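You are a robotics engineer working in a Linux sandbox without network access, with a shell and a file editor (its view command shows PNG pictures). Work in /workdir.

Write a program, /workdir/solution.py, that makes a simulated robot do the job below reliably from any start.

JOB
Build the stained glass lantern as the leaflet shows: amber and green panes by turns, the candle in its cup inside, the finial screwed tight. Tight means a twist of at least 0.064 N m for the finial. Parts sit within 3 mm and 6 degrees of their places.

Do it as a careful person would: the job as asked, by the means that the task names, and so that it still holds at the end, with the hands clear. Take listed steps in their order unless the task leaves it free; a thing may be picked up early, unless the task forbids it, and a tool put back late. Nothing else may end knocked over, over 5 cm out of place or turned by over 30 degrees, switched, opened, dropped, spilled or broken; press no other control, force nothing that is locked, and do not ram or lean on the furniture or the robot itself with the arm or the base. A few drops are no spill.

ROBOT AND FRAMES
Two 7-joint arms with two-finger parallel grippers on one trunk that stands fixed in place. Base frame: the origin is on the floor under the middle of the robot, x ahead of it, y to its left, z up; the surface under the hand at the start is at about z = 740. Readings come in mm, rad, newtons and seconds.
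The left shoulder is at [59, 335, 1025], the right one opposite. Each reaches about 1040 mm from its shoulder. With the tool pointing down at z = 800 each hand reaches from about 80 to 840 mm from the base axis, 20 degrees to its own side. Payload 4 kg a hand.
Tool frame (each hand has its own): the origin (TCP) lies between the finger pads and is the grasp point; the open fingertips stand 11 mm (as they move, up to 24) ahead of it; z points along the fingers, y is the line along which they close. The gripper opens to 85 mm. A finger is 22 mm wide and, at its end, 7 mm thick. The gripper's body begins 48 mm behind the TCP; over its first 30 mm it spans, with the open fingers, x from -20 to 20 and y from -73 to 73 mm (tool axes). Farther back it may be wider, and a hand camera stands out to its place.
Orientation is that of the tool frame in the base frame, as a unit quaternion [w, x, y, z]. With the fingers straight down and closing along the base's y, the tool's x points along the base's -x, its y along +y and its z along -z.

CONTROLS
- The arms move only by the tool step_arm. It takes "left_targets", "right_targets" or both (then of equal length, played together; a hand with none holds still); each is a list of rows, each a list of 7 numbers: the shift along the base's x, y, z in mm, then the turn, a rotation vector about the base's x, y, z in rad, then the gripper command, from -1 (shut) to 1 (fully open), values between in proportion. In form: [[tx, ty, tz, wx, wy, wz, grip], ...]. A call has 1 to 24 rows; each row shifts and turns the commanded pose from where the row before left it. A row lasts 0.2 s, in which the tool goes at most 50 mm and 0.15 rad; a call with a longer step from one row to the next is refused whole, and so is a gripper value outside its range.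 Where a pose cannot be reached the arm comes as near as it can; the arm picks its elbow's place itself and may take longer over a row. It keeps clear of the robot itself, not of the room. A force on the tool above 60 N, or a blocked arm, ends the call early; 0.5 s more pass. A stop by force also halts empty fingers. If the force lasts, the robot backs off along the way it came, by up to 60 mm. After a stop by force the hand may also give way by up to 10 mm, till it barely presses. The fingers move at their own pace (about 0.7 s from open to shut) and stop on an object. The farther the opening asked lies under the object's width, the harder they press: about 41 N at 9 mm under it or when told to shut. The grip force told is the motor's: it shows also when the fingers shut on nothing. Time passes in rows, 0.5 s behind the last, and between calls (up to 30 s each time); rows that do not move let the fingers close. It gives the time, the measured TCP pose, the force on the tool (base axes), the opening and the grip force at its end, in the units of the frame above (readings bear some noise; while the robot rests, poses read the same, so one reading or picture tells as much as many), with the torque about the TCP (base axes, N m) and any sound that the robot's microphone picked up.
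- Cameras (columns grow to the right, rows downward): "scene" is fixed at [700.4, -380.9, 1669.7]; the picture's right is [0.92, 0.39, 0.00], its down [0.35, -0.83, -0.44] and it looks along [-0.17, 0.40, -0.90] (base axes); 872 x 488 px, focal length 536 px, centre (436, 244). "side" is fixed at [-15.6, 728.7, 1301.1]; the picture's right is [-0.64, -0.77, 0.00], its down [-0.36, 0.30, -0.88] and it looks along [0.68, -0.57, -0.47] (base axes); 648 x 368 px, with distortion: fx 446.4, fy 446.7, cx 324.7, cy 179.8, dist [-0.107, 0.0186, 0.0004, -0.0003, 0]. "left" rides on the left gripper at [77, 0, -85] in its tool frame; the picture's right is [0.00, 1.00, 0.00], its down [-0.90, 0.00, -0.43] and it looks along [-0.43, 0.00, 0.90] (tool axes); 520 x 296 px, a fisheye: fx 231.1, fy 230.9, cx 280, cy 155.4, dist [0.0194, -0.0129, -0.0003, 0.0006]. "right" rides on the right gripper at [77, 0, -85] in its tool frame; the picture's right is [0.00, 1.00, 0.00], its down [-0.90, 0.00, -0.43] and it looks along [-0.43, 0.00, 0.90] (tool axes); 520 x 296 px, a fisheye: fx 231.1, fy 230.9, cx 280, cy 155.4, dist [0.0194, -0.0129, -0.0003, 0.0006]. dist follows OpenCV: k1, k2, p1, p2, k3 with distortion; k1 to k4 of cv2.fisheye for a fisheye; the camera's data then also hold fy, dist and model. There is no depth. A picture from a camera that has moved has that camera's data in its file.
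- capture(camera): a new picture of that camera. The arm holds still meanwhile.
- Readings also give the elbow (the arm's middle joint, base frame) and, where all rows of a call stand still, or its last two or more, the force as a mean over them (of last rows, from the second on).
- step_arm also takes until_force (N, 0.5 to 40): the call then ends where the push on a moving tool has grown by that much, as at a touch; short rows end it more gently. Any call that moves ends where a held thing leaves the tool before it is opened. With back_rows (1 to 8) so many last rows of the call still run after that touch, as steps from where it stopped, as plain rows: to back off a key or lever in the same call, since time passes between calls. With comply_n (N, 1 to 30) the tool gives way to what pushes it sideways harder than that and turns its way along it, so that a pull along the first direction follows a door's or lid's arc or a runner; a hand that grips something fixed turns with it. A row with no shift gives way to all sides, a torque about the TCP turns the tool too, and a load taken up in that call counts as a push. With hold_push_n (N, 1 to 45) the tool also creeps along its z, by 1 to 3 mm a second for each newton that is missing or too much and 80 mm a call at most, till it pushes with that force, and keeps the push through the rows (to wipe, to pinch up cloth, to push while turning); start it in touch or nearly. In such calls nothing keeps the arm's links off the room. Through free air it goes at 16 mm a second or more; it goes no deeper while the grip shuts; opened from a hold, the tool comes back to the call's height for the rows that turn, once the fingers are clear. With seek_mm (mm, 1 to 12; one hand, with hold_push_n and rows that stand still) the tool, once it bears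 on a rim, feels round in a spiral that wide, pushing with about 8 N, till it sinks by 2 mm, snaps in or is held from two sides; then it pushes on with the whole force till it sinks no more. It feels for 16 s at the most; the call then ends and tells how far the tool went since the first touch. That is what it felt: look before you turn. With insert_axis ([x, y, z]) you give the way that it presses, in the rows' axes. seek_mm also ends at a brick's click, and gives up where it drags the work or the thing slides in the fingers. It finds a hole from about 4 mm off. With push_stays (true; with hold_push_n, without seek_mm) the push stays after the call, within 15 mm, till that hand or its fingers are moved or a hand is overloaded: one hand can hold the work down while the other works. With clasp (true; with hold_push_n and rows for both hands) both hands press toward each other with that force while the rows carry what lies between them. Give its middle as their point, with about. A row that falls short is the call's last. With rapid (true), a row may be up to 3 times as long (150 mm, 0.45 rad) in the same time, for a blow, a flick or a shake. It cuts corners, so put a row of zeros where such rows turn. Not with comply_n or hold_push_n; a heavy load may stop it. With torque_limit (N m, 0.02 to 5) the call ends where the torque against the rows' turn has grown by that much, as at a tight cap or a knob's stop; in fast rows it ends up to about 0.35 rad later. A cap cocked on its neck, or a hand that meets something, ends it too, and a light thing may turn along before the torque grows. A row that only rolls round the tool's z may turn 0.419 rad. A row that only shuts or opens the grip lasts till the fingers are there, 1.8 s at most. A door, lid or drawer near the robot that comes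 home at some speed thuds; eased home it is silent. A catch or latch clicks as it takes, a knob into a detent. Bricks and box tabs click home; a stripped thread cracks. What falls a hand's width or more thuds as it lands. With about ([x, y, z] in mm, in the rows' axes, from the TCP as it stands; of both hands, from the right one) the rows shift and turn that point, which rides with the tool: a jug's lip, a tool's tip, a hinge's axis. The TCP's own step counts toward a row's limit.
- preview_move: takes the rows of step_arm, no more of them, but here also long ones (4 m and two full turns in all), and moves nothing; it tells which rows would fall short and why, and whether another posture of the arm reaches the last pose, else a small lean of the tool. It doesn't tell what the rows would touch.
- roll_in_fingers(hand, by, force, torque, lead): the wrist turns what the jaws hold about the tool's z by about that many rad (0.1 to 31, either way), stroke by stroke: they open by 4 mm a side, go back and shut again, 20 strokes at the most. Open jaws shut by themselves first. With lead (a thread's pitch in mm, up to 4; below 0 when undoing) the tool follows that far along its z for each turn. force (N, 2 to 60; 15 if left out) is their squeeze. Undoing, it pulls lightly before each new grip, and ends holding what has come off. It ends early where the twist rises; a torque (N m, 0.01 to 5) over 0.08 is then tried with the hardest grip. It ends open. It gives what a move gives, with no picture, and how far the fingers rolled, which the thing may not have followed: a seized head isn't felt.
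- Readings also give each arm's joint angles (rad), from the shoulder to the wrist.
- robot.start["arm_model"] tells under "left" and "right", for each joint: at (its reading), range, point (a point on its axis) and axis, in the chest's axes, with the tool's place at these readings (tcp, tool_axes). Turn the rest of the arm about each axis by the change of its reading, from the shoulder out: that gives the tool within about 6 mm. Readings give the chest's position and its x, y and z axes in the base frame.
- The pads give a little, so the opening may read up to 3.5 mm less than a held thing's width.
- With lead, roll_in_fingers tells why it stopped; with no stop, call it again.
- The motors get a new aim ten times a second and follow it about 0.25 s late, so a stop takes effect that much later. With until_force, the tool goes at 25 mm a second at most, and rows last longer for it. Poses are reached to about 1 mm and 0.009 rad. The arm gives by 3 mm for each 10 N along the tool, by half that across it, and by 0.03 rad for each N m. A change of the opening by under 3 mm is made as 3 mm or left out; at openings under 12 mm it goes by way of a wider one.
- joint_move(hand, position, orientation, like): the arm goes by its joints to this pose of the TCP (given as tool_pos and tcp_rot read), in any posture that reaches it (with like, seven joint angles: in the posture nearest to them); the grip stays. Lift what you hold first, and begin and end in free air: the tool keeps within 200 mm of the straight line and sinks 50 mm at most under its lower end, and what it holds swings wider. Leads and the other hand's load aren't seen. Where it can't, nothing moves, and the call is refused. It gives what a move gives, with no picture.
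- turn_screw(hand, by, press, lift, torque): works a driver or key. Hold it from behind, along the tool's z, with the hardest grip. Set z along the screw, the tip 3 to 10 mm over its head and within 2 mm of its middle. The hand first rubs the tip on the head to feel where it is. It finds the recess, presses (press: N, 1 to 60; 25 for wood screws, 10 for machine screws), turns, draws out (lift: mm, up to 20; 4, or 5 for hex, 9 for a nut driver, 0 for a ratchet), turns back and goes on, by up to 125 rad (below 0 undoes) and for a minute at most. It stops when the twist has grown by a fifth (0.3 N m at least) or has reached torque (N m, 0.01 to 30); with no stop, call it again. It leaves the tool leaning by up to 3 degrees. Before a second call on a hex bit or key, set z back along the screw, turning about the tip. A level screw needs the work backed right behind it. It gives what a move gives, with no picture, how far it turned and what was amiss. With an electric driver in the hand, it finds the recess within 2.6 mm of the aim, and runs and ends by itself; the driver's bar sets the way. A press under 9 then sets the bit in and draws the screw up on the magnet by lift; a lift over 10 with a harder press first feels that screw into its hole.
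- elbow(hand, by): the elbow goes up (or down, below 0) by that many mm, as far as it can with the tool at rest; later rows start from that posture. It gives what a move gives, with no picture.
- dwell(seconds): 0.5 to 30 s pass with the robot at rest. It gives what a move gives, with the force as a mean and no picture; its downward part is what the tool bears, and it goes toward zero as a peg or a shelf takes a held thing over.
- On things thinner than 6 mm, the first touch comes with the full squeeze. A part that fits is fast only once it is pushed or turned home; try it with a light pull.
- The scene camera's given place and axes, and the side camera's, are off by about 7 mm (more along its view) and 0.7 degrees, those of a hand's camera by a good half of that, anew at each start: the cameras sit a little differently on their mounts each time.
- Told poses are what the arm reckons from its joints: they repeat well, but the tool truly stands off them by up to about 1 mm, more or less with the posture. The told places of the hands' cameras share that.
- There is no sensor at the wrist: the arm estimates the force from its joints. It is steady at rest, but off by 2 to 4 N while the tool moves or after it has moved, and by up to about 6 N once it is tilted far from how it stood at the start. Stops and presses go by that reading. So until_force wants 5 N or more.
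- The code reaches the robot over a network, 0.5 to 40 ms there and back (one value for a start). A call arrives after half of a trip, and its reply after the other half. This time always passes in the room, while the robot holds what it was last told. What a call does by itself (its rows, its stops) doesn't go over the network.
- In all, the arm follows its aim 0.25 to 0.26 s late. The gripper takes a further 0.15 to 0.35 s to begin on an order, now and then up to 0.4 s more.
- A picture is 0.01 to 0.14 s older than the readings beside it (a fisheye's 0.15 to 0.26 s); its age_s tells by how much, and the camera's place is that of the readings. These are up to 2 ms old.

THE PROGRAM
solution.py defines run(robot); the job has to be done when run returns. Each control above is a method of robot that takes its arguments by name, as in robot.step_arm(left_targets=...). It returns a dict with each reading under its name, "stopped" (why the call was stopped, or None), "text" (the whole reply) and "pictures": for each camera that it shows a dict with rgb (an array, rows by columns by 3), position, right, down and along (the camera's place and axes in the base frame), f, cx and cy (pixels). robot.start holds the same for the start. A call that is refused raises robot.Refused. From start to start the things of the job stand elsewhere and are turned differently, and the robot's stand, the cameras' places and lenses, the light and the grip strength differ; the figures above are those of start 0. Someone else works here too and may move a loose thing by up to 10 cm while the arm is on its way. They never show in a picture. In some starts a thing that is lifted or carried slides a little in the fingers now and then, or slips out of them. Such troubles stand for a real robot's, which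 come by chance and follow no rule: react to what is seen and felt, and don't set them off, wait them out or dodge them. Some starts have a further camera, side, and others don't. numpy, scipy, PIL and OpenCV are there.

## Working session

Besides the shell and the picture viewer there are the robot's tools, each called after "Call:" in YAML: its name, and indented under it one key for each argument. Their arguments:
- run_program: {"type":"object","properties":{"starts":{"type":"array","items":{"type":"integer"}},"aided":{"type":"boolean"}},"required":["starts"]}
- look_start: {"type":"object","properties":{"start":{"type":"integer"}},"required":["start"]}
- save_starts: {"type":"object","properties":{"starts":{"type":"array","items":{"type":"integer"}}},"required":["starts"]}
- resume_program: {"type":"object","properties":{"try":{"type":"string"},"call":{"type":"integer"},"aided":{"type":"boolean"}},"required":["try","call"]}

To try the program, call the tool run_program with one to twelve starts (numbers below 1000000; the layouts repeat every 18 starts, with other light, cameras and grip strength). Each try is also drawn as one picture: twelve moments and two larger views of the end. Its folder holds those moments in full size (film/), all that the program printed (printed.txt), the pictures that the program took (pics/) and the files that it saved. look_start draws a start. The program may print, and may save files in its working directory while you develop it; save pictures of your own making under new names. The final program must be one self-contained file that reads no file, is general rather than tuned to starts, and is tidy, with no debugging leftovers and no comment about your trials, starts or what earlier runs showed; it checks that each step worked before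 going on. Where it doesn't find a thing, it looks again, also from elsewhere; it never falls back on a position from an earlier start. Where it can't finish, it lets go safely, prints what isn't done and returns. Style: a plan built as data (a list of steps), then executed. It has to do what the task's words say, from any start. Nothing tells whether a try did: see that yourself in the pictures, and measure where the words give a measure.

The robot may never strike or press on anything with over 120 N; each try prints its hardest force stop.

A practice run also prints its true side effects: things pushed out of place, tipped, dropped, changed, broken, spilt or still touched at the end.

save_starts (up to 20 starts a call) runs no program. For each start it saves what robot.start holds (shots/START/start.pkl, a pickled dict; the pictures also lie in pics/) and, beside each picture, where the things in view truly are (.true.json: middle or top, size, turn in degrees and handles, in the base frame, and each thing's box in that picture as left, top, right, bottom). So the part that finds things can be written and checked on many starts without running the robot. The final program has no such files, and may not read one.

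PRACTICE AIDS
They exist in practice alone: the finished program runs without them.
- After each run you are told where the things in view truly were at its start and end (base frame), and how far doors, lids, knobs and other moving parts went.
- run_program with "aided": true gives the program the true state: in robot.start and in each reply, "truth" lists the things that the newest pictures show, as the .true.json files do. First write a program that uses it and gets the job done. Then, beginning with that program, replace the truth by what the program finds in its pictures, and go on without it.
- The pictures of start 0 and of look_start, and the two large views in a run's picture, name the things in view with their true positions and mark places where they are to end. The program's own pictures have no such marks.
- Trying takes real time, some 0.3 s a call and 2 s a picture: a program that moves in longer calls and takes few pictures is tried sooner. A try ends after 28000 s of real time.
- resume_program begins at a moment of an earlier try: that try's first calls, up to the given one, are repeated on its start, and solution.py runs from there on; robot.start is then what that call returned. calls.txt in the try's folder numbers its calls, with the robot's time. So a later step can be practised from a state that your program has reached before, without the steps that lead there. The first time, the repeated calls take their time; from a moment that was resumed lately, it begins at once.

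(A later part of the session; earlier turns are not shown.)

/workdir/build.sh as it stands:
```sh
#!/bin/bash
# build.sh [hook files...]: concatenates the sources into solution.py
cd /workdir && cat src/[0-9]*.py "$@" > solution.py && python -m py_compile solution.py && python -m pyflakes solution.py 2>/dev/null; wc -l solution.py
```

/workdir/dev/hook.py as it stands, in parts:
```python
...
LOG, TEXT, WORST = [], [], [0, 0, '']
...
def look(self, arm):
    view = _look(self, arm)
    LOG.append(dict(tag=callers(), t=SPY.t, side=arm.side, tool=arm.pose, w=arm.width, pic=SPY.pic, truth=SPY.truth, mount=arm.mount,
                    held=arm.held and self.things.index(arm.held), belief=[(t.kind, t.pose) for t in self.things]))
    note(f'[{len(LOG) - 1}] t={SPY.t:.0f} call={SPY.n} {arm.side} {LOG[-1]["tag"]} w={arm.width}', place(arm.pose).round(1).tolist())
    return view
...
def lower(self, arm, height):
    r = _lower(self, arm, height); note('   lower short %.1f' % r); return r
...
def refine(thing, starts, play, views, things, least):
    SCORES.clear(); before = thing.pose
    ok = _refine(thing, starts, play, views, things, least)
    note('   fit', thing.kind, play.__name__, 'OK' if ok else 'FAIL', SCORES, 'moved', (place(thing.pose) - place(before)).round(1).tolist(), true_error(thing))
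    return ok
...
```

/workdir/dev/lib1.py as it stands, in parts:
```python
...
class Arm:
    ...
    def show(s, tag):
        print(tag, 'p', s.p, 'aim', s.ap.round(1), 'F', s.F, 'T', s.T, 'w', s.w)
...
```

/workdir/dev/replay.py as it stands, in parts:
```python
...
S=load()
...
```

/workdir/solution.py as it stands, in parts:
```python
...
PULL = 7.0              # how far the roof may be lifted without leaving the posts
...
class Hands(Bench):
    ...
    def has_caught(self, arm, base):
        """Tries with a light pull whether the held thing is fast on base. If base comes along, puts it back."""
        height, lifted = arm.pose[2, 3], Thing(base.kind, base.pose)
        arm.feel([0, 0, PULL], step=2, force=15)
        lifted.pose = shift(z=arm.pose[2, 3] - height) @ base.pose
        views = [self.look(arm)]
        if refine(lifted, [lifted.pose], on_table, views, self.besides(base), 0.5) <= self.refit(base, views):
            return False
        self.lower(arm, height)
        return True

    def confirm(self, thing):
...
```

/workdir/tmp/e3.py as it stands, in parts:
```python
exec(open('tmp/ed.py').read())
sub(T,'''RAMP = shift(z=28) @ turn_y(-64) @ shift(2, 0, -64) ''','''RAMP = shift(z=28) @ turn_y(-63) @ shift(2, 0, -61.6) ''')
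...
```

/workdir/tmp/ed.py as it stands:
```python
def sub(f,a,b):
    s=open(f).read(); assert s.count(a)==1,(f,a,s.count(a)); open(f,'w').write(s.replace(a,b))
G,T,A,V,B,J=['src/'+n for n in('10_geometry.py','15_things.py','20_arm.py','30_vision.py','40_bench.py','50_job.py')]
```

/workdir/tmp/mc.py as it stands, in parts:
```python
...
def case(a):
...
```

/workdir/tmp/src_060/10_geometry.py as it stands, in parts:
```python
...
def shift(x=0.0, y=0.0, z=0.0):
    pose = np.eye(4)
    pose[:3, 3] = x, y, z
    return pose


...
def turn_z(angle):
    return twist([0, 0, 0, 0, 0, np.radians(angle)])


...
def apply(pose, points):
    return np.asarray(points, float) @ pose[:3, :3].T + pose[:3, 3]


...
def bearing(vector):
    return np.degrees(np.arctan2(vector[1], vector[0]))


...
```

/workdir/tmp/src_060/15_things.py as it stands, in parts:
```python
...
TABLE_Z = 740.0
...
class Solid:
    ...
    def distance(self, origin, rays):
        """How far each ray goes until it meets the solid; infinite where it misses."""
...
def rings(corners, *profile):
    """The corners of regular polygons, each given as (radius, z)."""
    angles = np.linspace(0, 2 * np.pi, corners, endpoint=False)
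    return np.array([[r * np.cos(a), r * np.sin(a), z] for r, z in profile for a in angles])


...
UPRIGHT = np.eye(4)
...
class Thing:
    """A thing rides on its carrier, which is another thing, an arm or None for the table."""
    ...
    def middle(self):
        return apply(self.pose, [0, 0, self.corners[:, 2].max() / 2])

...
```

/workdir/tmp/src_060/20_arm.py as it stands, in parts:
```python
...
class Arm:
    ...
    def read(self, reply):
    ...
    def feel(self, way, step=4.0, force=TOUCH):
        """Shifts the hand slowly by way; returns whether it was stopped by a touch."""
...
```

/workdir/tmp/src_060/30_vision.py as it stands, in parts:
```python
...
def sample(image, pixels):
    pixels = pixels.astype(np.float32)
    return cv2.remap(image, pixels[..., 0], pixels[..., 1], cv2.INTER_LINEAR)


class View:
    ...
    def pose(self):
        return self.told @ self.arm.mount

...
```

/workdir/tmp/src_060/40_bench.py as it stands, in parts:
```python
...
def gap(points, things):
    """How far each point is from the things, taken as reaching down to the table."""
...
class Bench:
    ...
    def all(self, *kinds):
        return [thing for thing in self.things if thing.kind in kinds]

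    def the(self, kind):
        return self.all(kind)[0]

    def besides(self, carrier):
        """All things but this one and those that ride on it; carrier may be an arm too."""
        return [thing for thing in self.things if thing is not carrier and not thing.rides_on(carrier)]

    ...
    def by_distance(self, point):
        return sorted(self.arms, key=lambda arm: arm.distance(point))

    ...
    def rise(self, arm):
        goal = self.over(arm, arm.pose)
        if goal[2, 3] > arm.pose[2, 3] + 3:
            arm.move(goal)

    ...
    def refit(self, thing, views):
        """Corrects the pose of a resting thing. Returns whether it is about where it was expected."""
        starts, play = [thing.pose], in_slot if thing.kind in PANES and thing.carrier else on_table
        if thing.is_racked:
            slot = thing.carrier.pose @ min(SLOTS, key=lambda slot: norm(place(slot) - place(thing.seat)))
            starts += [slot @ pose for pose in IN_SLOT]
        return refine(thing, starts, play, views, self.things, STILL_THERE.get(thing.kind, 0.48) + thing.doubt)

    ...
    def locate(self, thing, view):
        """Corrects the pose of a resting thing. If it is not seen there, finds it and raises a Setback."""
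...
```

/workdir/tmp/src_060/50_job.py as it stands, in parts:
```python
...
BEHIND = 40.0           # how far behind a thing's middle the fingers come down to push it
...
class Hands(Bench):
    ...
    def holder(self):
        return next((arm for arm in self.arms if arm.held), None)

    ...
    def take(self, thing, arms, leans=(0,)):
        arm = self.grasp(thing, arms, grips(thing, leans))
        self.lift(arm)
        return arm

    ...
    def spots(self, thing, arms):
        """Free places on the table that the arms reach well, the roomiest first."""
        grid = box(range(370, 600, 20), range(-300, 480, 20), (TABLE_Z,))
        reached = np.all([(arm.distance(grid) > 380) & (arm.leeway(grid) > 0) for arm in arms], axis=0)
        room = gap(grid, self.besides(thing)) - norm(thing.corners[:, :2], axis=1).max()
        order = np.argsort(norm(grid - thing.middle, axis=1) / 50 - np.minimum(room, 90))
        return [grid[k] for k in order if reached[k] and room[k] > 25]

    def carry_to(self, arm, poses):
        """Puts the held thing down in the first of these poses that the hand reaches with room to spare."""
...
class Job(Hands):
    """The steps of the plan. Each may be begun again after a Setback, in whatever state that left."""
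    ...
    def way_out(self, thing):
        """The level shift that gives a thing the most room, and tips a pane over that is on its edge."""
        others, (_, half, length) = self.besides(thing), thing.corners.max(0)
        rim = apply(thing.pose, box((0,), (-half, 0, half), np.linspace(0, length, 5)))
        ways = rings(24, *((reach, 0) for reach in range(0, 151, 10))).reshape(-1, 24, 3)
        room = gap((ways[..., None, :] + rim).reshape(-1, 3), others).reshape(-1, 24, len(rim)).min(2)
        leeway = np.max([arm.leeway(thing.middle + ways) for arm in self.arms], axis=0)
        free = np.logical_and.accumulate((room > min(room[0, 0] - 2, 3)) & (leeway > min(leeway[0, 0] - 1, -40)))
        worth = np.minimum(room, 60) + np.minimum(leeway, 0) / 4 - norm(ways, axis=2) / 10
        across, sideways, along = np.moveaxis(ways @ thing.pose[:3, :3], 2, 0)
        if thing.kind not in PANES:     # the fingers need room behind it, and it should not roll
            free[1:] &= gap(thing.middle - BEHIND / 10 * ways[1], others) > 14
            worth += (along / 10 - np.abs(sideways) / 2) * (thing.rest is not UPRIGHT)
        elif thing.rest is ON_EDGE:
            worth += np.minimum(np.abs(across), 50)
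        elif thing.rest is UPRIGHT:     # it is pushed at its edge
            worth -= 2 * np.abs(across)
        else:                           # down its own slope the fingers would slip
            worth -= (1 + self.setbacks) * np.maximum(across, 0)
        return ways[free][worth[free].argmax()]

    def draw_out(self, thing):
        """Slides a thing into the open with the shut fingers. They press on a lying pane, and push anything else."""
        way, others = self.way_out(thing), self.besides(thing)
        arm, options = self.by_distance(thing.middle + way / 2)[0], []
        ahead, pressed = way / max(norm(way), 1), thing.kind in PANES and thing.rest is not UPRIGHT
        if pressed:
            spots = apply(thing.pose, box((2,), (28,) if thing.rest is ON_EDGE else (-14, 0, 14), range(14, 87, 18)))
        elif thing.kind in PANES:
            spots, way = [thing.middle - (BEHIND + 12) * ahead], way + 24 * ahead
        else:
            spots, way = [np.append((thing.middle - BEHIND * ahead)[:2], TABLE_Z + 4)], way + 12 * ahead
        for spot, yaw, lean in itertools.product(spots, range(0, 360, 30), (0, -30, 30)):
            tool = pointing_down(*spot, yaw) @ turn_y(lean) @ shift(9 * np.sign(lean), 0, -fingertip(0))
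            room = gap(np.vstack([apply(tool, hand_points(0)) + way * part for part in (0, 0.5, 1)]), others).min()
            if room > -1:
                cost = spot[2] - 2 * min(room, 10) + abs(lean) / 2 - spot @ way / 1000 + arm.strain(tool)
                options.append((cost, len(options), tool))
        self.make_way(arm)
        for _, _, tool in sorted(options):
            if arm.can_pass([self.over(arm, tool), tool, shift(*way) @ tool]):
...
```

Call:
run_program:
  starts: [4018,4019,4020,4021]
  aided: true

```text
start 4018: the program ran to its end; ended at 565 s after 319 calls; force stops 0; side effects: none; picture: runs/067_start4018/film.png
truly, at the start (base frame, mm): lantern frame middle [604.0, 61.0, 797.0], turned 105.0 degrees; candle cup middle [420.0, 265.0, 752.0], turned -128.0 degrees; lantern candle middle [416.0, 123.0, 761.0], turned -51.0 degrees; amber pane middle [608.0, 382.0, 798.0], turned -116.0 degrees; amber pane middle [651.0, 361.0, 798.0], turned -116.0 degrees; amber pane middle [694.0, 340.0, 798.0], turned -116.0 degrees; green pane middle [477.0, -117.0, 798.0], turned -77.0 degrees; green pane middle [524.0, -106.0, 798.0], turned -77.0 degrees; green pane middle [570.0, -95.0, 798.0], turned -77.0 degrees; lantern roof middle [629.0, 555.0, 778.0], turned -79.0 degrees; finial middle [341.0, -203.0, 752.0], turned 147.0 degrees; pane rack middle [522.0, -107.0, 754.0], turned -77.0 degrees; pane rack middle [650.0, 362.0, 754.0], turned -116.0 degrees
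truly, at the end (base frame, mm): lantern frame middle [533.0, 51.0, 797.0], turned 113.0 degrees; candle cup middle [533.0, 50.0, 786.0], turned 25.0 degrees; lantern candle middle [532.0, 50.0, 799.0], turned 119.0 degrees; amber pane middle [608.0, 382.0, 798.0], turned -116.0 degrees; amber pane middle [651.0, 361.0, 798.0], turned -116.0 degrees; amber pane middle [694.0, 340.0, 798.0], turned -116.0 degrees; green pane middle [477.0, -117.0, 798.0], turned -77.0 degrees; green pane middle [524.0, -106.0, 798.0], turned -77.0 degrees; green pane middle [570.0, -95.0, 798.0], turned -77.0 degrees; lantern roof middle [533.0, 51.0, 885.0], turned 113.0 degrees; finial middle [533.0, 51.0, 934.0], turned -128.0 degrees; pane rack middle [650.0, 362.0, 754.0], turned -116.0 degrees; pane rack middle [522.0, -107.0, 754.0], turned -77.0 degrees
[18] fit_round candle 37.0 | the candle was not seen where it was expected
short 7.5 attempt 1
caught False ['roof on_table FAIL [0.38] moved [0.0, 0.0, 0.0] err [-0.6, 0.1, 6.6]', 'roof on_table OK [0.94] moved [-0.2, 0.3, -0.0] err [-0.7, 0.4, -0.0'] [('n roof', 885.0), ('finial', 953.0)]
short 1.4 attempt 2
caught True ['roof on_table OK [0.95] moved [-0.2, -0.0, -0.0] err [-0.8, -0.0, 0.', 'roof on_table OK [0.57] moved [-3.2, 1.8, 0.0] err [-3.7, 1.8, -6.0]', 'r short 0.1'] [('n roof', 891.0), ('finial', 946.0)]
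The lantern is built.

start 4019: the program ran to its end; ended at 585 s after 330 calls; force stops 0; side effects: none; picture: runs/067_start4019/film.png
truly, at the start (base frame, mm): lantern frame middle [411.0, 4.0, 797.0], turned -166.0 degrees; candle cup middle [464.0, 163.0, 752.0], turned 86.0 degrees; lantern candle middle [572.0, -86.0, 761.0], turned -128.0 degrees; amber pane middle [567.0, 163.0, 798.0], turned -129.0 degrees; amber pane middle [604.0, 133.0, 798.0], turned -129.0 degrees; amber pane middle [641.0, 103.0, 798.0], turned -129.0 degrees; green pane middle [579.0, -225.0, 798.0], turned -105.0 degrees; green pane middle [625.0, -237.0, 798.0], turned -105.0 degrees; green pane middle [672.0, -250.0, 798.0], turned -105.0 degrees; lantern roof middle [537.0, 416.0, 778.0], turned -158.0 degrees; finial middle [567.0, -397.0, 752.0], turned -1.0 degrees; pane rack middle [603.0, 134.0, 754.0], turned -129.0 degrees; pane rack middle [624.0, -237.0, 754.0], turned -105.0 degrees; lantern leaflet middle [825.0, -36.0, 873.0], turned -93.0 degrees
truly, at the end (base frame, mm): lantern frame middle [411.0, 4.0, 797.0], turned -166.0 degrees; candle cup middle [412.0, 4.0, 786.0], turned -163.0 degrees; lantern candle middle [413.0, 5.0, 799.0], turned -66.0 degrees; amber pane middle [567.0, 163.0, 798.0], turned -129.0 degrees; amber pane middle [604.0, 133.0, 798.0], turned -129.0 degrees; amber pane middle [641.0, 103.0, 798.0], turned -129.0 degrees; green pane middle [579.0, -225.0, 798.0], turned -105.0 degrees; green pane middle [625.0, -237.0, 798.0], turned -105.0 degrees; green pane middle [672.0, -250.0, 798.0], turned -105.0 degrees; lantern roof middle [411.0, 4.0, 885.0], turned 13.0 degrees; finial middle [411.0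, 4.0, 934.0], turned -61.0 degrees; pane rack middle [624.0, -237.0, 754.0], turned -105.0 degrees
[18] fit_round candle 37.0 | the candle was not seen where it was expected
short 6.1 attempt 1
caught False ['roof on_table FAIL [0.34] moved [0.0, 0.0, 0.0] err [0.8, 0.6, 7.3] ', 'roof on_table OK [0.95] moved [-0.5, 0.0, -0.0] err [0.2, 0.6, -0.0]'] [('n roof', 885.0), ('finial', 953.0)]
short 0.4 attempt 2
caught True ['roof on_table OK [0.93] moved [0.4, 0.4, -0.0] err [-0.4, -0.0, -0.1', 'roof on_table FAIL [0.34] moved [0.0, 0.0, 0.0] err [-0.8, -0.5, -7.', 'r short 0.1'] [('n roof', 892.0), ('finial', 947.0)]
The lantern is built.

start 4020: the program ran to its end; ended at 533 s after 313 calls; force stops 0; side effects: none; picture: runs/067_start4020/film.png
truly, at the start (base frame, mm): lantern frame middle [628.0, 48.0, 797.0], turned -71.0 degrees; candle cup middle [445.0, 167.0, 752.0], turned 46.0 degrees; lantern candle middle [431.0, 0.0, 761.0], turned -62.0 degrees; amber pane middle [579.0, 219.0, 798.0], turned -76.0 degrees; amber pane middle [626.0, 231.0, 798.0], turned -76.0 degrees; amber pane middle [672.0, 243.0, 798.0], turned -76.0 degrees; green pane middle [605.0, -201.0, 798.0], turned -96.0 degrees; green pane middle [653.0, -206.0, 798.0], turned -96.0 degrees; green pane middle [701.0, -211.0, 798.0], turned -96.0 degrees; lantern roof middle [625.0, 384.0, 778.0], turned -88.0 degrees; finial middle [383.0, -220.0, 752.0], turned 38.0 degrees; pane rack middle [624.0, 231.0, 754.0], turned -76.0 degrees; pane rack middle [651.0, -206.0, 754.0], turned -96.0 degrees
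truly, at the end (base frame, mm): lantern frame middle [565.0, -8.0, 797.0], turned -76.0 degrees; candle cup middle [565.0, -8.0, 786.0], turned -162.0 degrees; lantern candle middle [564.0, -8.0, 799.0], turned 88.0 degrees; amber pane middle [579.0, 219.0, 798.0], turned -76.0 degrees; amber pane middle [626.0, 231.0, 798.0], turned -76.0 degrees; amber pane middle [672.0, 243.0, 798.0], turned -76.0 degrees; green pane middle [605.0, -201.0, 798.0], turned -96.0 degrees; green pane middle [653.0, -206.0, 798.0], turned -96.0 degrees; green pane middle [701.0, -211.0, 798.0], turned -96.0 degrees; lantern roof middle [565.0, -8.0, 885.0], turned 46.0 degrees; finial middle [565.0, -8.0, 934.0], turned 135.0 degrees; pane rack middle [651.0, -206.0, 754.0], turned -96.0 degrees; pane rack middle [624.0, 231.0, 754.0], turned -76.0 degrees
[12] fit_round cup 34.0 | the cup was not seen where it was expected
short 0.8 attempt 1
caught True ['roof on_table OK [0.96] moved [-1.5, -0.6, -0.0] err [-0.1, -0.4, 0.', 'roof on_table OK [0.54] moved [-4.3, 1.8, 0.0] err [-2.8, 2.1, -6.0]', 'r short 0.1'] [('n roof', 891.0), ('finial', 946.0)]
The lantern is built.

start 4021: the program ran to its end; ended at 575 s after 323 calls; force stops 0; side effects: none; picture: runs/067_start4021/film.png
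truly, at the start (base frame, mm): lantern frame middle [692.0, 116.0, 797.0], turned 110.0 degrees; candle cup middle [527.0, 135.0, 752.0], turned -14.0 degrees; lantern candle middle [463.0, 159.0, 761.0], turned -173.0 degrees; amber pane middle [556.0, 345.0, 798.0], turned -69.0 degrees; amber pane middle [601.0, 362.0, 798.0], turned -69.0 degrees; amber pane middle [646.0, 380.0, 798.0], turned -69.0 degrees; green pane middle [495.0, -115.0, 798.0], turned -92.0 degrees; green pane middle [543.0, -117.0, 798.0], turned -92.0 degrees; green pane middle [591.0, -119.0, 798.0], turned -92.0 degrees; lantern roof middle [594.0, 573.0, 778.0], turned 150.0 degrees; finial middle [663.0, -76.0, 752.0], turned -47.0 degrees; pane rack middle [599.0, 362.0, 754.0], turned -69.0 degrees; pane rack middle [541.0, -117.0, 754.0], turned -92.0 degrees
truly, at the end (base frame, mm): lantern frame middle [556.0, 19.0, 797.0], turned 124.0 degrees; candle cup middle [556.0, 19.0, 786.0], turned 166.0 degrees; lantern candle middle [557.0, 20.0, 799.0], turned -12.0 degrees; amber pane middle [556.0, 345.0, 798.0], turned -69.0 degrees; amber pane middle [601.0, 362.0, 798.0], turned -69.0 degrees; amber pane middle [646.0, 380.0, 798.0], turned -69.0 degrees; green pane middle [495.0, -115.0, 798.0], turned -92.0 degrees; green pane middle [543.0, -117.0, 798.0], turned -92.0 degrees; green pane middle [591.0, -119.0, 798.0], turned -92.0 degrees; lantern roof middle [555.0, 18.0, 885.0], turned 4.0 degrees; finial middle [555.0, 18.0, 934.0], turned 176.0 degrees; pane rack middle [599.0, 362.0, 754.0], turned -69.0 degrees; pane rack middle [541.0, -117.0, 754.0], turned -92.0 degrees
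[21] fetch_frame | something slipped out of the left hand
short 4.5 attempt 1
caught False ['roof on_table FAIL [0.23] moved [0.0, 0.0, 0.0] err [-0.3, -2.2, 7.7', 'roof on_table OK [0.94] moved [0.5, 1.7, -0.0] err [0.2, -0.5, -0.0]'] [('n roof', 885.0), ('finial', 951.0)]
short 0.2 attempt 2
caught True ['roof on_table OK [0.96] moved [-0.1, -0.5, 0.0] err [0.1, -0.9, 0.3]', 'roof on_table OK [0.59] moved [-1.6, 2.0, 0.0] err [-1.4, 1.6, -7.0]', 'r short 0.0'] [('n roof', 892.0), ('finial', 947.0)]
The lantern is built.
```

```bash
cd /workdir && python - <<'E'
exec(open('tmp/ed.py').read())
sub(J,'''        height, lifted = arm.pose[2, 3], Thing(base.kind, base.pose)
        arm.feel([0, 0, PULL], step=2, force=15)
        lifted.pose = shift(z=arm.pose[2, 3] - height) @ base.pose
        views = [self.look(arm)]
        if refine(lifted, [lifted.pose], on_table, views, self.besides(base), 0.5) <= self.refit(base, views):
            return False
        self.lower(arm, height)
        return True
''','''        height = arm.pose[2, 3]
        arm.feel([0, 0, PULL], step=2, force=15)
        views, poses = [self.look(arm)], (base.pose, shift(z=arm.pose[2, 3] - height) @ base.pose)
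        stayed, lifted = (refine(Thing(base.kind), [pose], on_table, views, self.besides(base), 0) for pose in poses)
        if lifted > stayed:
            self.lower(arm, height)
        return lifted > stayed
''')
E
cat > tmp/stuck.py <<'E'
exec(open('tmp/mc.py').read().split("if __name__")[0])
from multiprocessing import Pool
dirs=sorted(glob.glob('shots/*'))[:18]
with Pool(2) as p: res=[r for r in p.map(case,[(d,'finial',1,s+100*k) for k,d in enumerate(dirs) for s in range(24)]) if r]
print(dict(collections.Counter(r[0] for r in res)))
_push=push; ims=[]
def push(j,t):
    way=j.way_out(t); im=np.full((300,300,3),255,np.uint8); c=t.middle
    P=lambda p:np.int32(np.c_[150-(p[:,1]-c[1]),150-(p[:,0]-c[0])])
    for th in j.things:
        for s in th.solids: cv2.polylines(im,[cv2.convexHull(P(S.apply(th.pose,s.points)))],True,(0,0,0))
    cv2.line(im,(150,150),tuple(P((c+way)[None])[0].tolist()),(0,0,255)); ims.append(im)
    r=_push(j,t); print(c.round(),way.round(),r); return r
for r in res:
    if 'STUCK' in r[0]: case(r[1][:4])
cv2.imwrite('tmp/show.png',np.hstack(ims[:5]))
E
python tmp/stuck.py
cat > dev/ends.py <<'E'


# ---- dev: forces the end grips on a lying finial
import random
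_grips, END = grips, {}
def grips(thing, leans=(0,)):
    ways = _grips(thing, leans)
    if thing.kind == 'finial' and thing.rest is not UPRIGHT and END.get('on'):
        ways = [(c, g) for c, g in ways if (g[2, 3] > 25 if END['on'] == 'head' else g[2, 3] < 14) and g[2, 2] ** 2 < 0.01]
    return ways
def move_it(job, end):
    END['on'] = end; f = job.the('finial'); arm = job.holder() or job.take(f, job.by_distance(f.middle)[:1])
    w = arm.width; spots = job.spots(f, [arm])[3:20]
    job.carry_to(arm, (shift(*s) @ turn_z(yaw) @ f.rest for s in spots for yaw in random.sample(range(0, 360, 45), 8)))
    job.rise(arm); job.locate(f, job.look(arm)); print(end, w, [t[7:] for t in TEXT if t.startswith(('   fit finial', '   lower'))][-3:])
PLAN = PLAN[:1] + [('m', move_it, (e,)) for e in ('head', 'foot', 'head', 'foot')] + PLAN[-1:]
E
./build.sh dev/hook.py dev/ends.py
```

```text
{'direct': 241, 'push1': 75, 'lean': 9, 'STUCK': 2}
[ 658. -237.  752.] [0. 0. 0.] False
[ 659. -241.  752.] [0. 0. 0.] False
1824 solution.py
```

View /workdir/tmp/show.png

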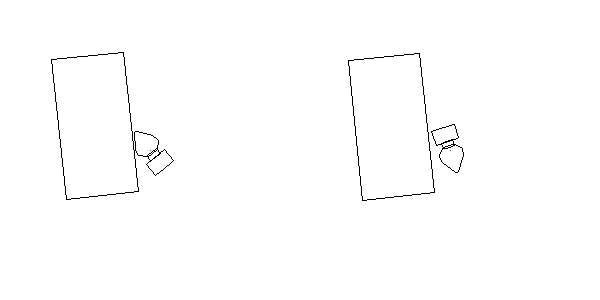

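Call:
run_program:
  starts: [4018,4019,4021]
  aided: true

```text
start 4018: the program ran to its end; ended at 189 s after 174 calls; force stops 0; side effects: none; picture: runs/068_start4018/film.png
truly, at the start (base frame, mm): lantern frame middle [604.0, 61.0, 797.0], turned 105.0 degrees; candle cup middle [420.0, 265.0, 752.0], turned -128.0 degrees; lantern candle middle [416.0, 123.0, 761.0], turned -51.0 degrees; amber pane middle [608.0, 382.0, 798.0], turned -116.0 degrees; amber pane middle [651.0, 361.0, 798.0], turned -116.0 degrees; amber pane middle [694.0, 340.0, 798.0], turned -116.0 degrees; green pane middle [477.0, -117.0, 798.0], turned -77.0 degrees; green pane middle [524.0, -106.0, 798.0], turned -77.0 degrees; green pane middle [570.0, -95.0, 798.0], turned -77.0 degrees; lantern roof middle [629.0, 555.0, 778.0], turned -79.0 degrees; finial middle [341.0, -203.0, 752.0], turned 147.0 degrees; pane rack middle [522.0, -107.0, 754.0], turned -77.0 degrees; pane rack middle [650.0, 362.0, 754.0], turned -116.0 degrees
truly, at the end (base frame, mm): lantern frame middle [604.0, 61.0, 797.0], turned 105.0 degrees; candle cup middle [420.0, 265.0, 752.0], turned -128.0 degrees; lantern candle middle [416.0, 123.0, 761.0], turned -51.0 degrees; amber pane middle [608.0, 382.0, 798.0], turned -116.0 degrees; amber pane middle [651.0, 361.0, 798.0], turned -116.0 degrees; amber pane middle [694.0, 340.0, 798.0], turned -116.0 degrees; green pane middle [477.0, -117.0, 798.0], turned -77.0 degrees; green pane middle [524.0, -106.0, 798.0], turned -77.0 degrees; green pane middle [570.0, -95.0, 798.0], turned -77.0 degrees; lantern roof middle [629.0, 555.0, 778.0], turned -79.0 degrees; finial middle [488.0, -300.0, 752.0], turned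 50.0 degrees; pane rack middle [650.0, 362.0, 754.0], turned -116.0 degrees; pane rack middle [522.0, -107.0, 754.0], turned -77.0 degrees
head 24.8 ['finial in_hand OK [0.89, 0.89, 0.87, 0.13] moved [-1.3, 0.6, 0.4] err [-1.9, 1.3, 0.3] tilt 89/90.1', 'r short 0.4', 'finial on_table OK [0.93] moved [-2.1, 1.2, 0.0] err [-2.3, 0.3, 0.1] tilt 87/90.0']
foot 23.4 ['finial in_hand OK [0.88, 0.87, 0.87, 0.1] moved [-0.4, -0.0, 0.3] err [-1.6, 0.9, 0.4] tilt 88/89.9', 'r short 0.1', 'finial on_table OK [0.94] moved [0.3, -1.7, -0.0] err [-1.3, 1.0, 0.1] tilt 87/90.0']
head 24.8 ['finial in_hand OK [0.91, 0.94, 0.93, 0.14] moved [-1.0, -0.6, 2.2] err [-0.4, 0.6, 2.0] tilt 88/89.9', 'r short 2.4', 'finial on_table OK [0.95] moved [1.5, -0.5, -0.0] err [-0.0, -0.7, 0.1] tilt 87/90.0']
foot 23.4 ['finial in_hand OK [0.92, 0.92, 0.1, 0.11] moved [-0.4, -0.2, 0.3] err [0.5, 0.7, 0.4] tilt 92/90.0', 'r short 0.9', 'finial on_table OK [0.98] moved [-2.5, -0.2, -0.0] err [-0.8, -1.0, 0.1] tilt 87/90.0']
The lantern is built.

start 4019: the program ran to its end; ended at 190 s after 167 calls; force stops 0; side effects: none; picture: runs/068_start4019/film.png
truly, at the start (base frame, mm): lantern frame middle [411.0, 4.0, 797.0], turned -166.0 degrees; candle cup middle [464.0, 163.0, 752.0], turned 86.0 degrees; lantern candle middle [572.0, -86.0, 761.0], turned -128.0 degrees; amber pane middle [567.0, 163.0, 798.0], turned -129.0 degrees; amber pane middle [604.0, 133.0, 798.0], turned -129.0 degrees; amber pane middle [641.0, 103.0, 798.0], turned -129.0 degrees; green pane middle [579.0, -225.0, 798.0], turned -105.0 degrees; green pane middle [625.0, -237.0, 798.0], turned -105.0 degrees; green pane middle [672.0, -250.0, 798.0], turned -105.0 degrees; lantern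 roof middle [537.0, 416.0, 778.0], turned -158.0 degrees; finial middle [567.0, -397.0, 752.0], turned -1.0 degrees; pane rack middle [603.0, 134.0, 754.0], turned -129.0 degrees; pane rack middle [624.0, -237.0, 754.0], turned -105.0 degrees; lantern leaflet middle [825.0, -36.0, 873.0], turned -93.0 degrees
truly, at the end (base frame, mm): lantern frame middle [411.0, 4.0, 797.0], turned -166.0 degrees; candle cup middle [464.0, 163.0, 752.0], turned 86.0 degrees; lantern candle middle [572.0, -86.0, 761.0], turned -128.0 degrees; amber pane middle [567.0, 163.0, 798.0], turned -129.0 degrees; amber pane middle [604.0, 133.0, 798.0], turned -129.0 degrees; amber pane middle [641.0, 103.0, 798.0], turned -129.0 degrees; green pane middle [579.0, -225.0, 798.0], turned -105.0 degrees; green pane middle [625.0, -237.0, 798.0], turned -105.0 degrees; green pane middle [672.0, -250.0, 798.0], turned -105.0 degrees; lantern roof middle [537.0, 416.0, 778.0], turned -158.0 degrees; finial middle [430.0, -181.0, 752.0], turned 39.0 degrees; pane rack middle [624.0, -237.0, 754.0], turned -105.0 degrees
head 24.8 ['finial in_hand OK [0.82, 0.85, 0.85, 0.18] moved [0.6, -0.4, 0.7] err [-1.1, -0.5, 1.0] tilt 89/89.8', 'r short 0.8', 'finial on_table OK [0.87] moved [0.5, 5.0, -0.0] err [-1.3, 0.2, 0.1] tilt 87/90.0']
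foot 23.3 ['finial in_hand OK [0.75, 0.72, 0.67, 0.17] moved [0.5, 1.4, -2.0] err [2.2, -1.5, -1.6] tilt 88/89.9', 'r short -1.9', 'finial on_table OK [0.99] moved [-1.9, 1.9, -0.0] err [0.6, 0.5, 0.1] tilt 87/90.0']
head 24.8 ['finial in_hand OK [0.58, 0.61, 0.29, 0.14] moved [0.4, 0.4, 4.0] err [-0.3, -0.8, 3.9] tilt 87/89.6', 'r short 4.4', 'finial on_table OK [0.89] moved [-1.1, 1.0, -0.0] err [-0.7, 0.7, 0.1] tilt 87/90.0']
foot 23.7 ['finial in_hand OK [0.94, 0.94, 0.94, 0.2] moved [0.0, -0.0, -0.6] err [0.1, 0.2, -0.7] tilt 88/89.8', 'r short -0.5', 'finial on_table OK [0.97] moved [-0.7, -0.0, -0.0] err [-0.9, 0.9, 0.1] tilt 87/90.0']
The lantern is built.

start 4021: the program ran to its end; ended at 199 s after 177 calls; force stops 0; side effects: none; picture: runs/068_start4021/film.png
truly, at the start (base frame, mm): lantern frame middle [692.0, 116.0, 797.0], turned 110.0 degrees; candle cup middle [527.0, 135.0, 752.0], turned -14.0 degrees; lantern candle middle [463.0, 159.0, 761.0], turned -173.0 degrees; amber pane middle [556.0, 345.0, 798.0], turned -69.0 degrees; amber pane middle [601.0, 362.0, 798.0], turned -69.0 degrees; amber pane middle [646.0, 380.0, 798.0], turned -69.0 degrees; green pane middle [495.0, -115.0, 798.0], turned -92.0 degrees; green pane middle [543.0, -117.0, 798.0], turned -92.0 degrees; green pane middle [591.0, -119.0, 798.0], turned -92.0 degrees; lantern roof middle [594.0, 573.0, 778.0], turned 150.0 degrees; finial middle [663.0, -76.0, 752.0], turned -47.0 degrees; pane rack middle [599.0, 362.0, 754.0], turned -69.0 degrees; pane rack middle [541.0, -117.0, 754.0], turned -92.0 degrees
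truly, at the end (base frame, mm): lantern frame middle [692.0, 116.0, 797.0], turned 110.0 degrees; candle cup middle [527.0, 135.0, 752.0], turned -14.0 degrees; lantern candle middle [463.0, 159.0, 761.0], turned -173.0 degrees; amber pane middle [556.0, 345.0, 798.0], turned -69.0 degrees; amber pane middle [601.0, 362.0, 798.0], turned -69.0 degrees; amber pane middle [646.0, 380.0, 798.0], turned -69.0 degrees; green pane middle [495.0, -115.0, 798.0], turned -92.0 degrees; green pane middle [543.0, -117.0, 798.0], turned -92.0 degrees; green pane middle [591.0, -119.0, 798.0], turned -92.0 degrees; lantern roof middle [594.0, 573.0, 778.0], turned 150.0 degrees; finial middle [571.0, -281.0, 752.0], turned -175.0 degrees; pane rack middle [599.0, 362.0, 754.0], turned -69.0 degrees; pane rack middle [541.0, -117.0, 754.0], turned -92.0 degrees
head 24.8 ['finial in_hand OK [0.68, 0.68, 0.1, 0.3] moved [-0.1, 0.0, 0.9] err [-0.9, 0.3, 0.4] tilt 89/89.7', 'r short 1.0', 'finial on_table OK [0.98] moved [2.7, 3.5, -0.0] err [-0.1, 0.9, 0.1] tilt 87/90.0']
foot 23.6 ['finial in_hand OK [0.89, 0.9, 0.08, 0.07] moved [-0.5, 0.1, 0.3] err [0.4, 0.7, 0.5] tilt 87/89.7', 'r short 0.6', 'finial on_table OK [0.95] moved [0.6, 0.7, -0.0] err [0.3, 0.1, 0.1] tilt 87/90.0']
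head 24.4 ['finial in_hand OK [0.94, 0.94, 0.94, 0.14] moved [-0.1, 0.4, 1.0] err [0.5, 0.8, 0.8] tilt 88/89.7', 'r short 1.2', 'finial on_table OK [0.97] moved [-0.9, -1.5, 0.0] err [0.4, -0.8, 0.1] tilt 87/90.0']
foot 23.6 ['finial in_hand OK [0.71, 0.71, 0.25, 0.17] moved [-0.5, -0.0, 1.6] err [-0.3, 1.1, 1.6] tilt 88/90.0', 'r short 1.6', 'finial on_table OK [0.93] moved [0.3, 0.7, -0.0] err [-0.5, 2.1, 0.1] tilt 87/90.0']
The lantern is built.
```

```bash
cd /workdir && python - <<'E'
exec(open('tmp/ed.py').read())
sub(J,'''        ways = rings(24, *((reach, 0) for reach in range(0, 151, 10))).reshape(-1, 24, 3)
        room = gap((ways[..., None, :] + rim).reshape(-1, 3), others).reshape(-1, 24, len(rim)).min(2)
''','''        ways = rings(48, *((reach, 0) for reach in range(0, 151, 10))).reshape(-1, 48, 3)
        room = gap((ways[..., None, :] + rim).reshape(-1, 3), others).reshape(-1, 48, len(rim)).min(2)
''')
sub(J,'''            free[1:] &= gap(thing.middle - BEHIND / 10 * ways[1], others) > 14
            worth += 100 * (room > min(room[0, 0] + 12, 45))
''','''            behind = gap(thing.middle - BEHIND / 10 * ways[1], others)
            free[1:] &= behind > 8
            worth += 100 * (room > min(room[0, 0] + 12, 45)) + 10 * np.minimum(behind, 14)
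''')
sub(J,'''            spots, way = [np.append((thing.middle - BEHIND * ahead)[:2], TABLE_Z + 4)], way + 12 * ahead
''','''            heading = shift(*thing.middle[:2], TABLE_Z) @ turn_z(bearing(way))
            spots, way = apply(heading, [[-BEHIND, 0, 4], [-BEHIND, -6, 5], [-BEHIND, 6, 5]]), way + 12 * ahead
''')
E
python tmp/stuck.py; sed -i 's/for kind,lying in (.*$/for kind,lying in (("finial",0),("candle",1),("cup",1)):/' tmp/mc.py; timeout 400 python tmp/mc.py 6
```

```text
{'direct': 241, 'push1': 77, 'lean': 9}
finial 0 {'direct': 64, 'lean': 2, 'push1': 2} []
candle 1 {'direct': 80, 'push1': 25, 'lean': 3} []
cup 1 {'direct': 64, 'lean': 7, 'push1': 30} []
Traceback (most recent call last):
  File "/workdir/tmp/stuck.py", line 16, in <module>
    cv2.imwrite('tmp/show.png',np.hstack(ims[:5]))
                               ~~~~~~~~~^^^^^^^^^
    return _nx.concatenate(arrs, 1, dtype=dtype, casting=casting)
           ~~~~~~~~~~~~~~~^^^^^^^^^^^^^^^^^^^^^^^^^^^^^^^^^^^^^^^
ValueError: need at least one array to concatenate
```

```bash
cd /workdir && diff <(cat src/[0-9]*.py) tmp/solution_060.py; ./build.sh
```

```text
1080d1079
< PULL = 7.0              # how far the roof may be lifted without leaving the posts
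1109,1111c1108,1109
<         length, depth = thing.corners[:, 2].max(), min(thing.rest[2, 3] - 1.7, 14)
<         ways = [(cost, turn_y(90) @ pointing_down(-part * length, 0, fingertip(width) - depth, yaw))
<                 for cost, part in ((0, 0.43), (14, 0.62), (14, 0.22)) for yaw in (0, 180)]
---
>         along, depth = 0.43 * thing.corners[:, 2].max(), min(thing.rest[2, 3] - 1.7, 14)
>         ways = [(0, turn_y(90) @ pointing_down(-along, 0, fingertip(width) - depth, yaw)) for yaw in (0, 180)]
1325c1323
<             if short < 3.5 or thing.kind == "finial" and self.has_caught(arm, base):
---
>             if short < 3.5:
1333,1342d1330
<     def has_caught(self, arm, base):
<         """Tries with a light pull whether the held thing is fast on base. If base comes along, puts it back."""
<         height = arm.pose[2, 3]
<         arm.feel([0, 0, PULL], step=2, force=15)
<         views, poses = [self.look(arm)], (base.pose, shift(z=arm.pose[2, 3] - height) @ base.pose)
<         stayed, lifted = (refine(Thing(base.kind), [pose], on_table, views, self.besides(base), 0) for pose in poses)
<         if lifted > stayed:
<             self.lower(arm, height)
<         return lifted > stayed
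< 
1485,1486c1473,1474
<         ways = rings(48, *((reach, 0) for reach in range(0, 151, 10))).reshape(-1, 48, 3)
<         room = gap((ways[..., None, :] + rim).reshape(-1, 3), others).reshape(-1, 48, len(rim)).min(2)
---
>         ways = rings(24, *((reach, 0) for reach in range(0, 151, 10))).reshape(-1, 24, 3)
>         room = gap((ways[..., None, :] + rim).reshape(-1, 3), others).reshape(-1, 24, len(rim)).min(2)
1491,1494c1479,1480
<         if thing.kind not in PANES:     # the fingers need room behind it; it must gain room, and should not roll
<             behind = gap(thing.middle - BEHIND / 10 * ways[1], others)
<             free[1:] &= behind > 8
<             worth += 100 * (room > min(room[0, 0] + 12, 45)) + 10 * np.minimum(behind, 14)
---
>         if thing.kind not in PANES:     # the fingers need room behind it, and it should not roll
>             free[1:] &= gap(thing.middle - BEHIND / 10 * ways[1], others) > 14
1514,1515c1500
<             heading = shift(*thing.middle[:2], TABLE_Z) @ turn_z(bearing(way))
<             spots, way = apply(heading, [[-BEHIND, 0, 4], [-BEHIND, -6, 5], [-BEHIND, 6, 5]]), way + 12 * ahead
---
>             spots, way = [np.append((thing.middle - BEHIND * ahead)[:2], TABLE_Z + 4)], way + 12 * ahead
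1744 solution.py
```

```bash
cd /workdir && cat > dev/rack.py <<'E'


# ---- dev: the finial against a rack
import random
MODE = {}
def lay(job):
    f = job.the('finial'); rack = min(job.all('rack'), key=lambda r: job.right.distance(r.middle))
    arm = job.holder() or job.take(f, [job.right], leans=(0, -15, 15))
    MODE.update(rack=rack, yaw=random.choice((0, 0, 180, 25, 155, -30, 50)))
    poses = [rack.pose @ shift(a, s * 80) @ turn_z(MODE['yaw']) @ f.rest for s in (1, -1) for a in (0, 20, -20)]
    poses.sort(key=lambda p: p[1, 3])
    job.carry_to(arm, poses); job.rise(arm); job.locate(f, job.look(arm))
def shove(job):
    f, rack = job.the('finial'), MODE['rack']
    g = lambda: gap(apply(f.pose, f.corners) * [1, 1, 0] + [0, 0, TABLE_Z], [rack]).min()
    side = np.sign(apply(inv(rack.pose), f.middle)[1])
    job.way_out = lambda thing: -side * rack.pose[:3, 1] * (g() + 6)
    try: job.draw_out(f)
    finally: del job.way_out
    print('SET gap %.1f' % g(), 'yaw to the rack', round(bearing((inv(rack.pose) @ f.pose)[:3, 2])), f.middle.round())
_way = Job.way_out
def way_out(job, thing):
    w = _way(job, thing); print('way', thing.kind, w.round()); return w
Job.way_out = way_out
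PLAN = PLAN[:-2] + [('lay', lay, ()), ('shove', shove, ())] + PLAN[-2:]
E
./build.sh dev/hook.py dev/rack.py
```

```text
1835 solution.py
```

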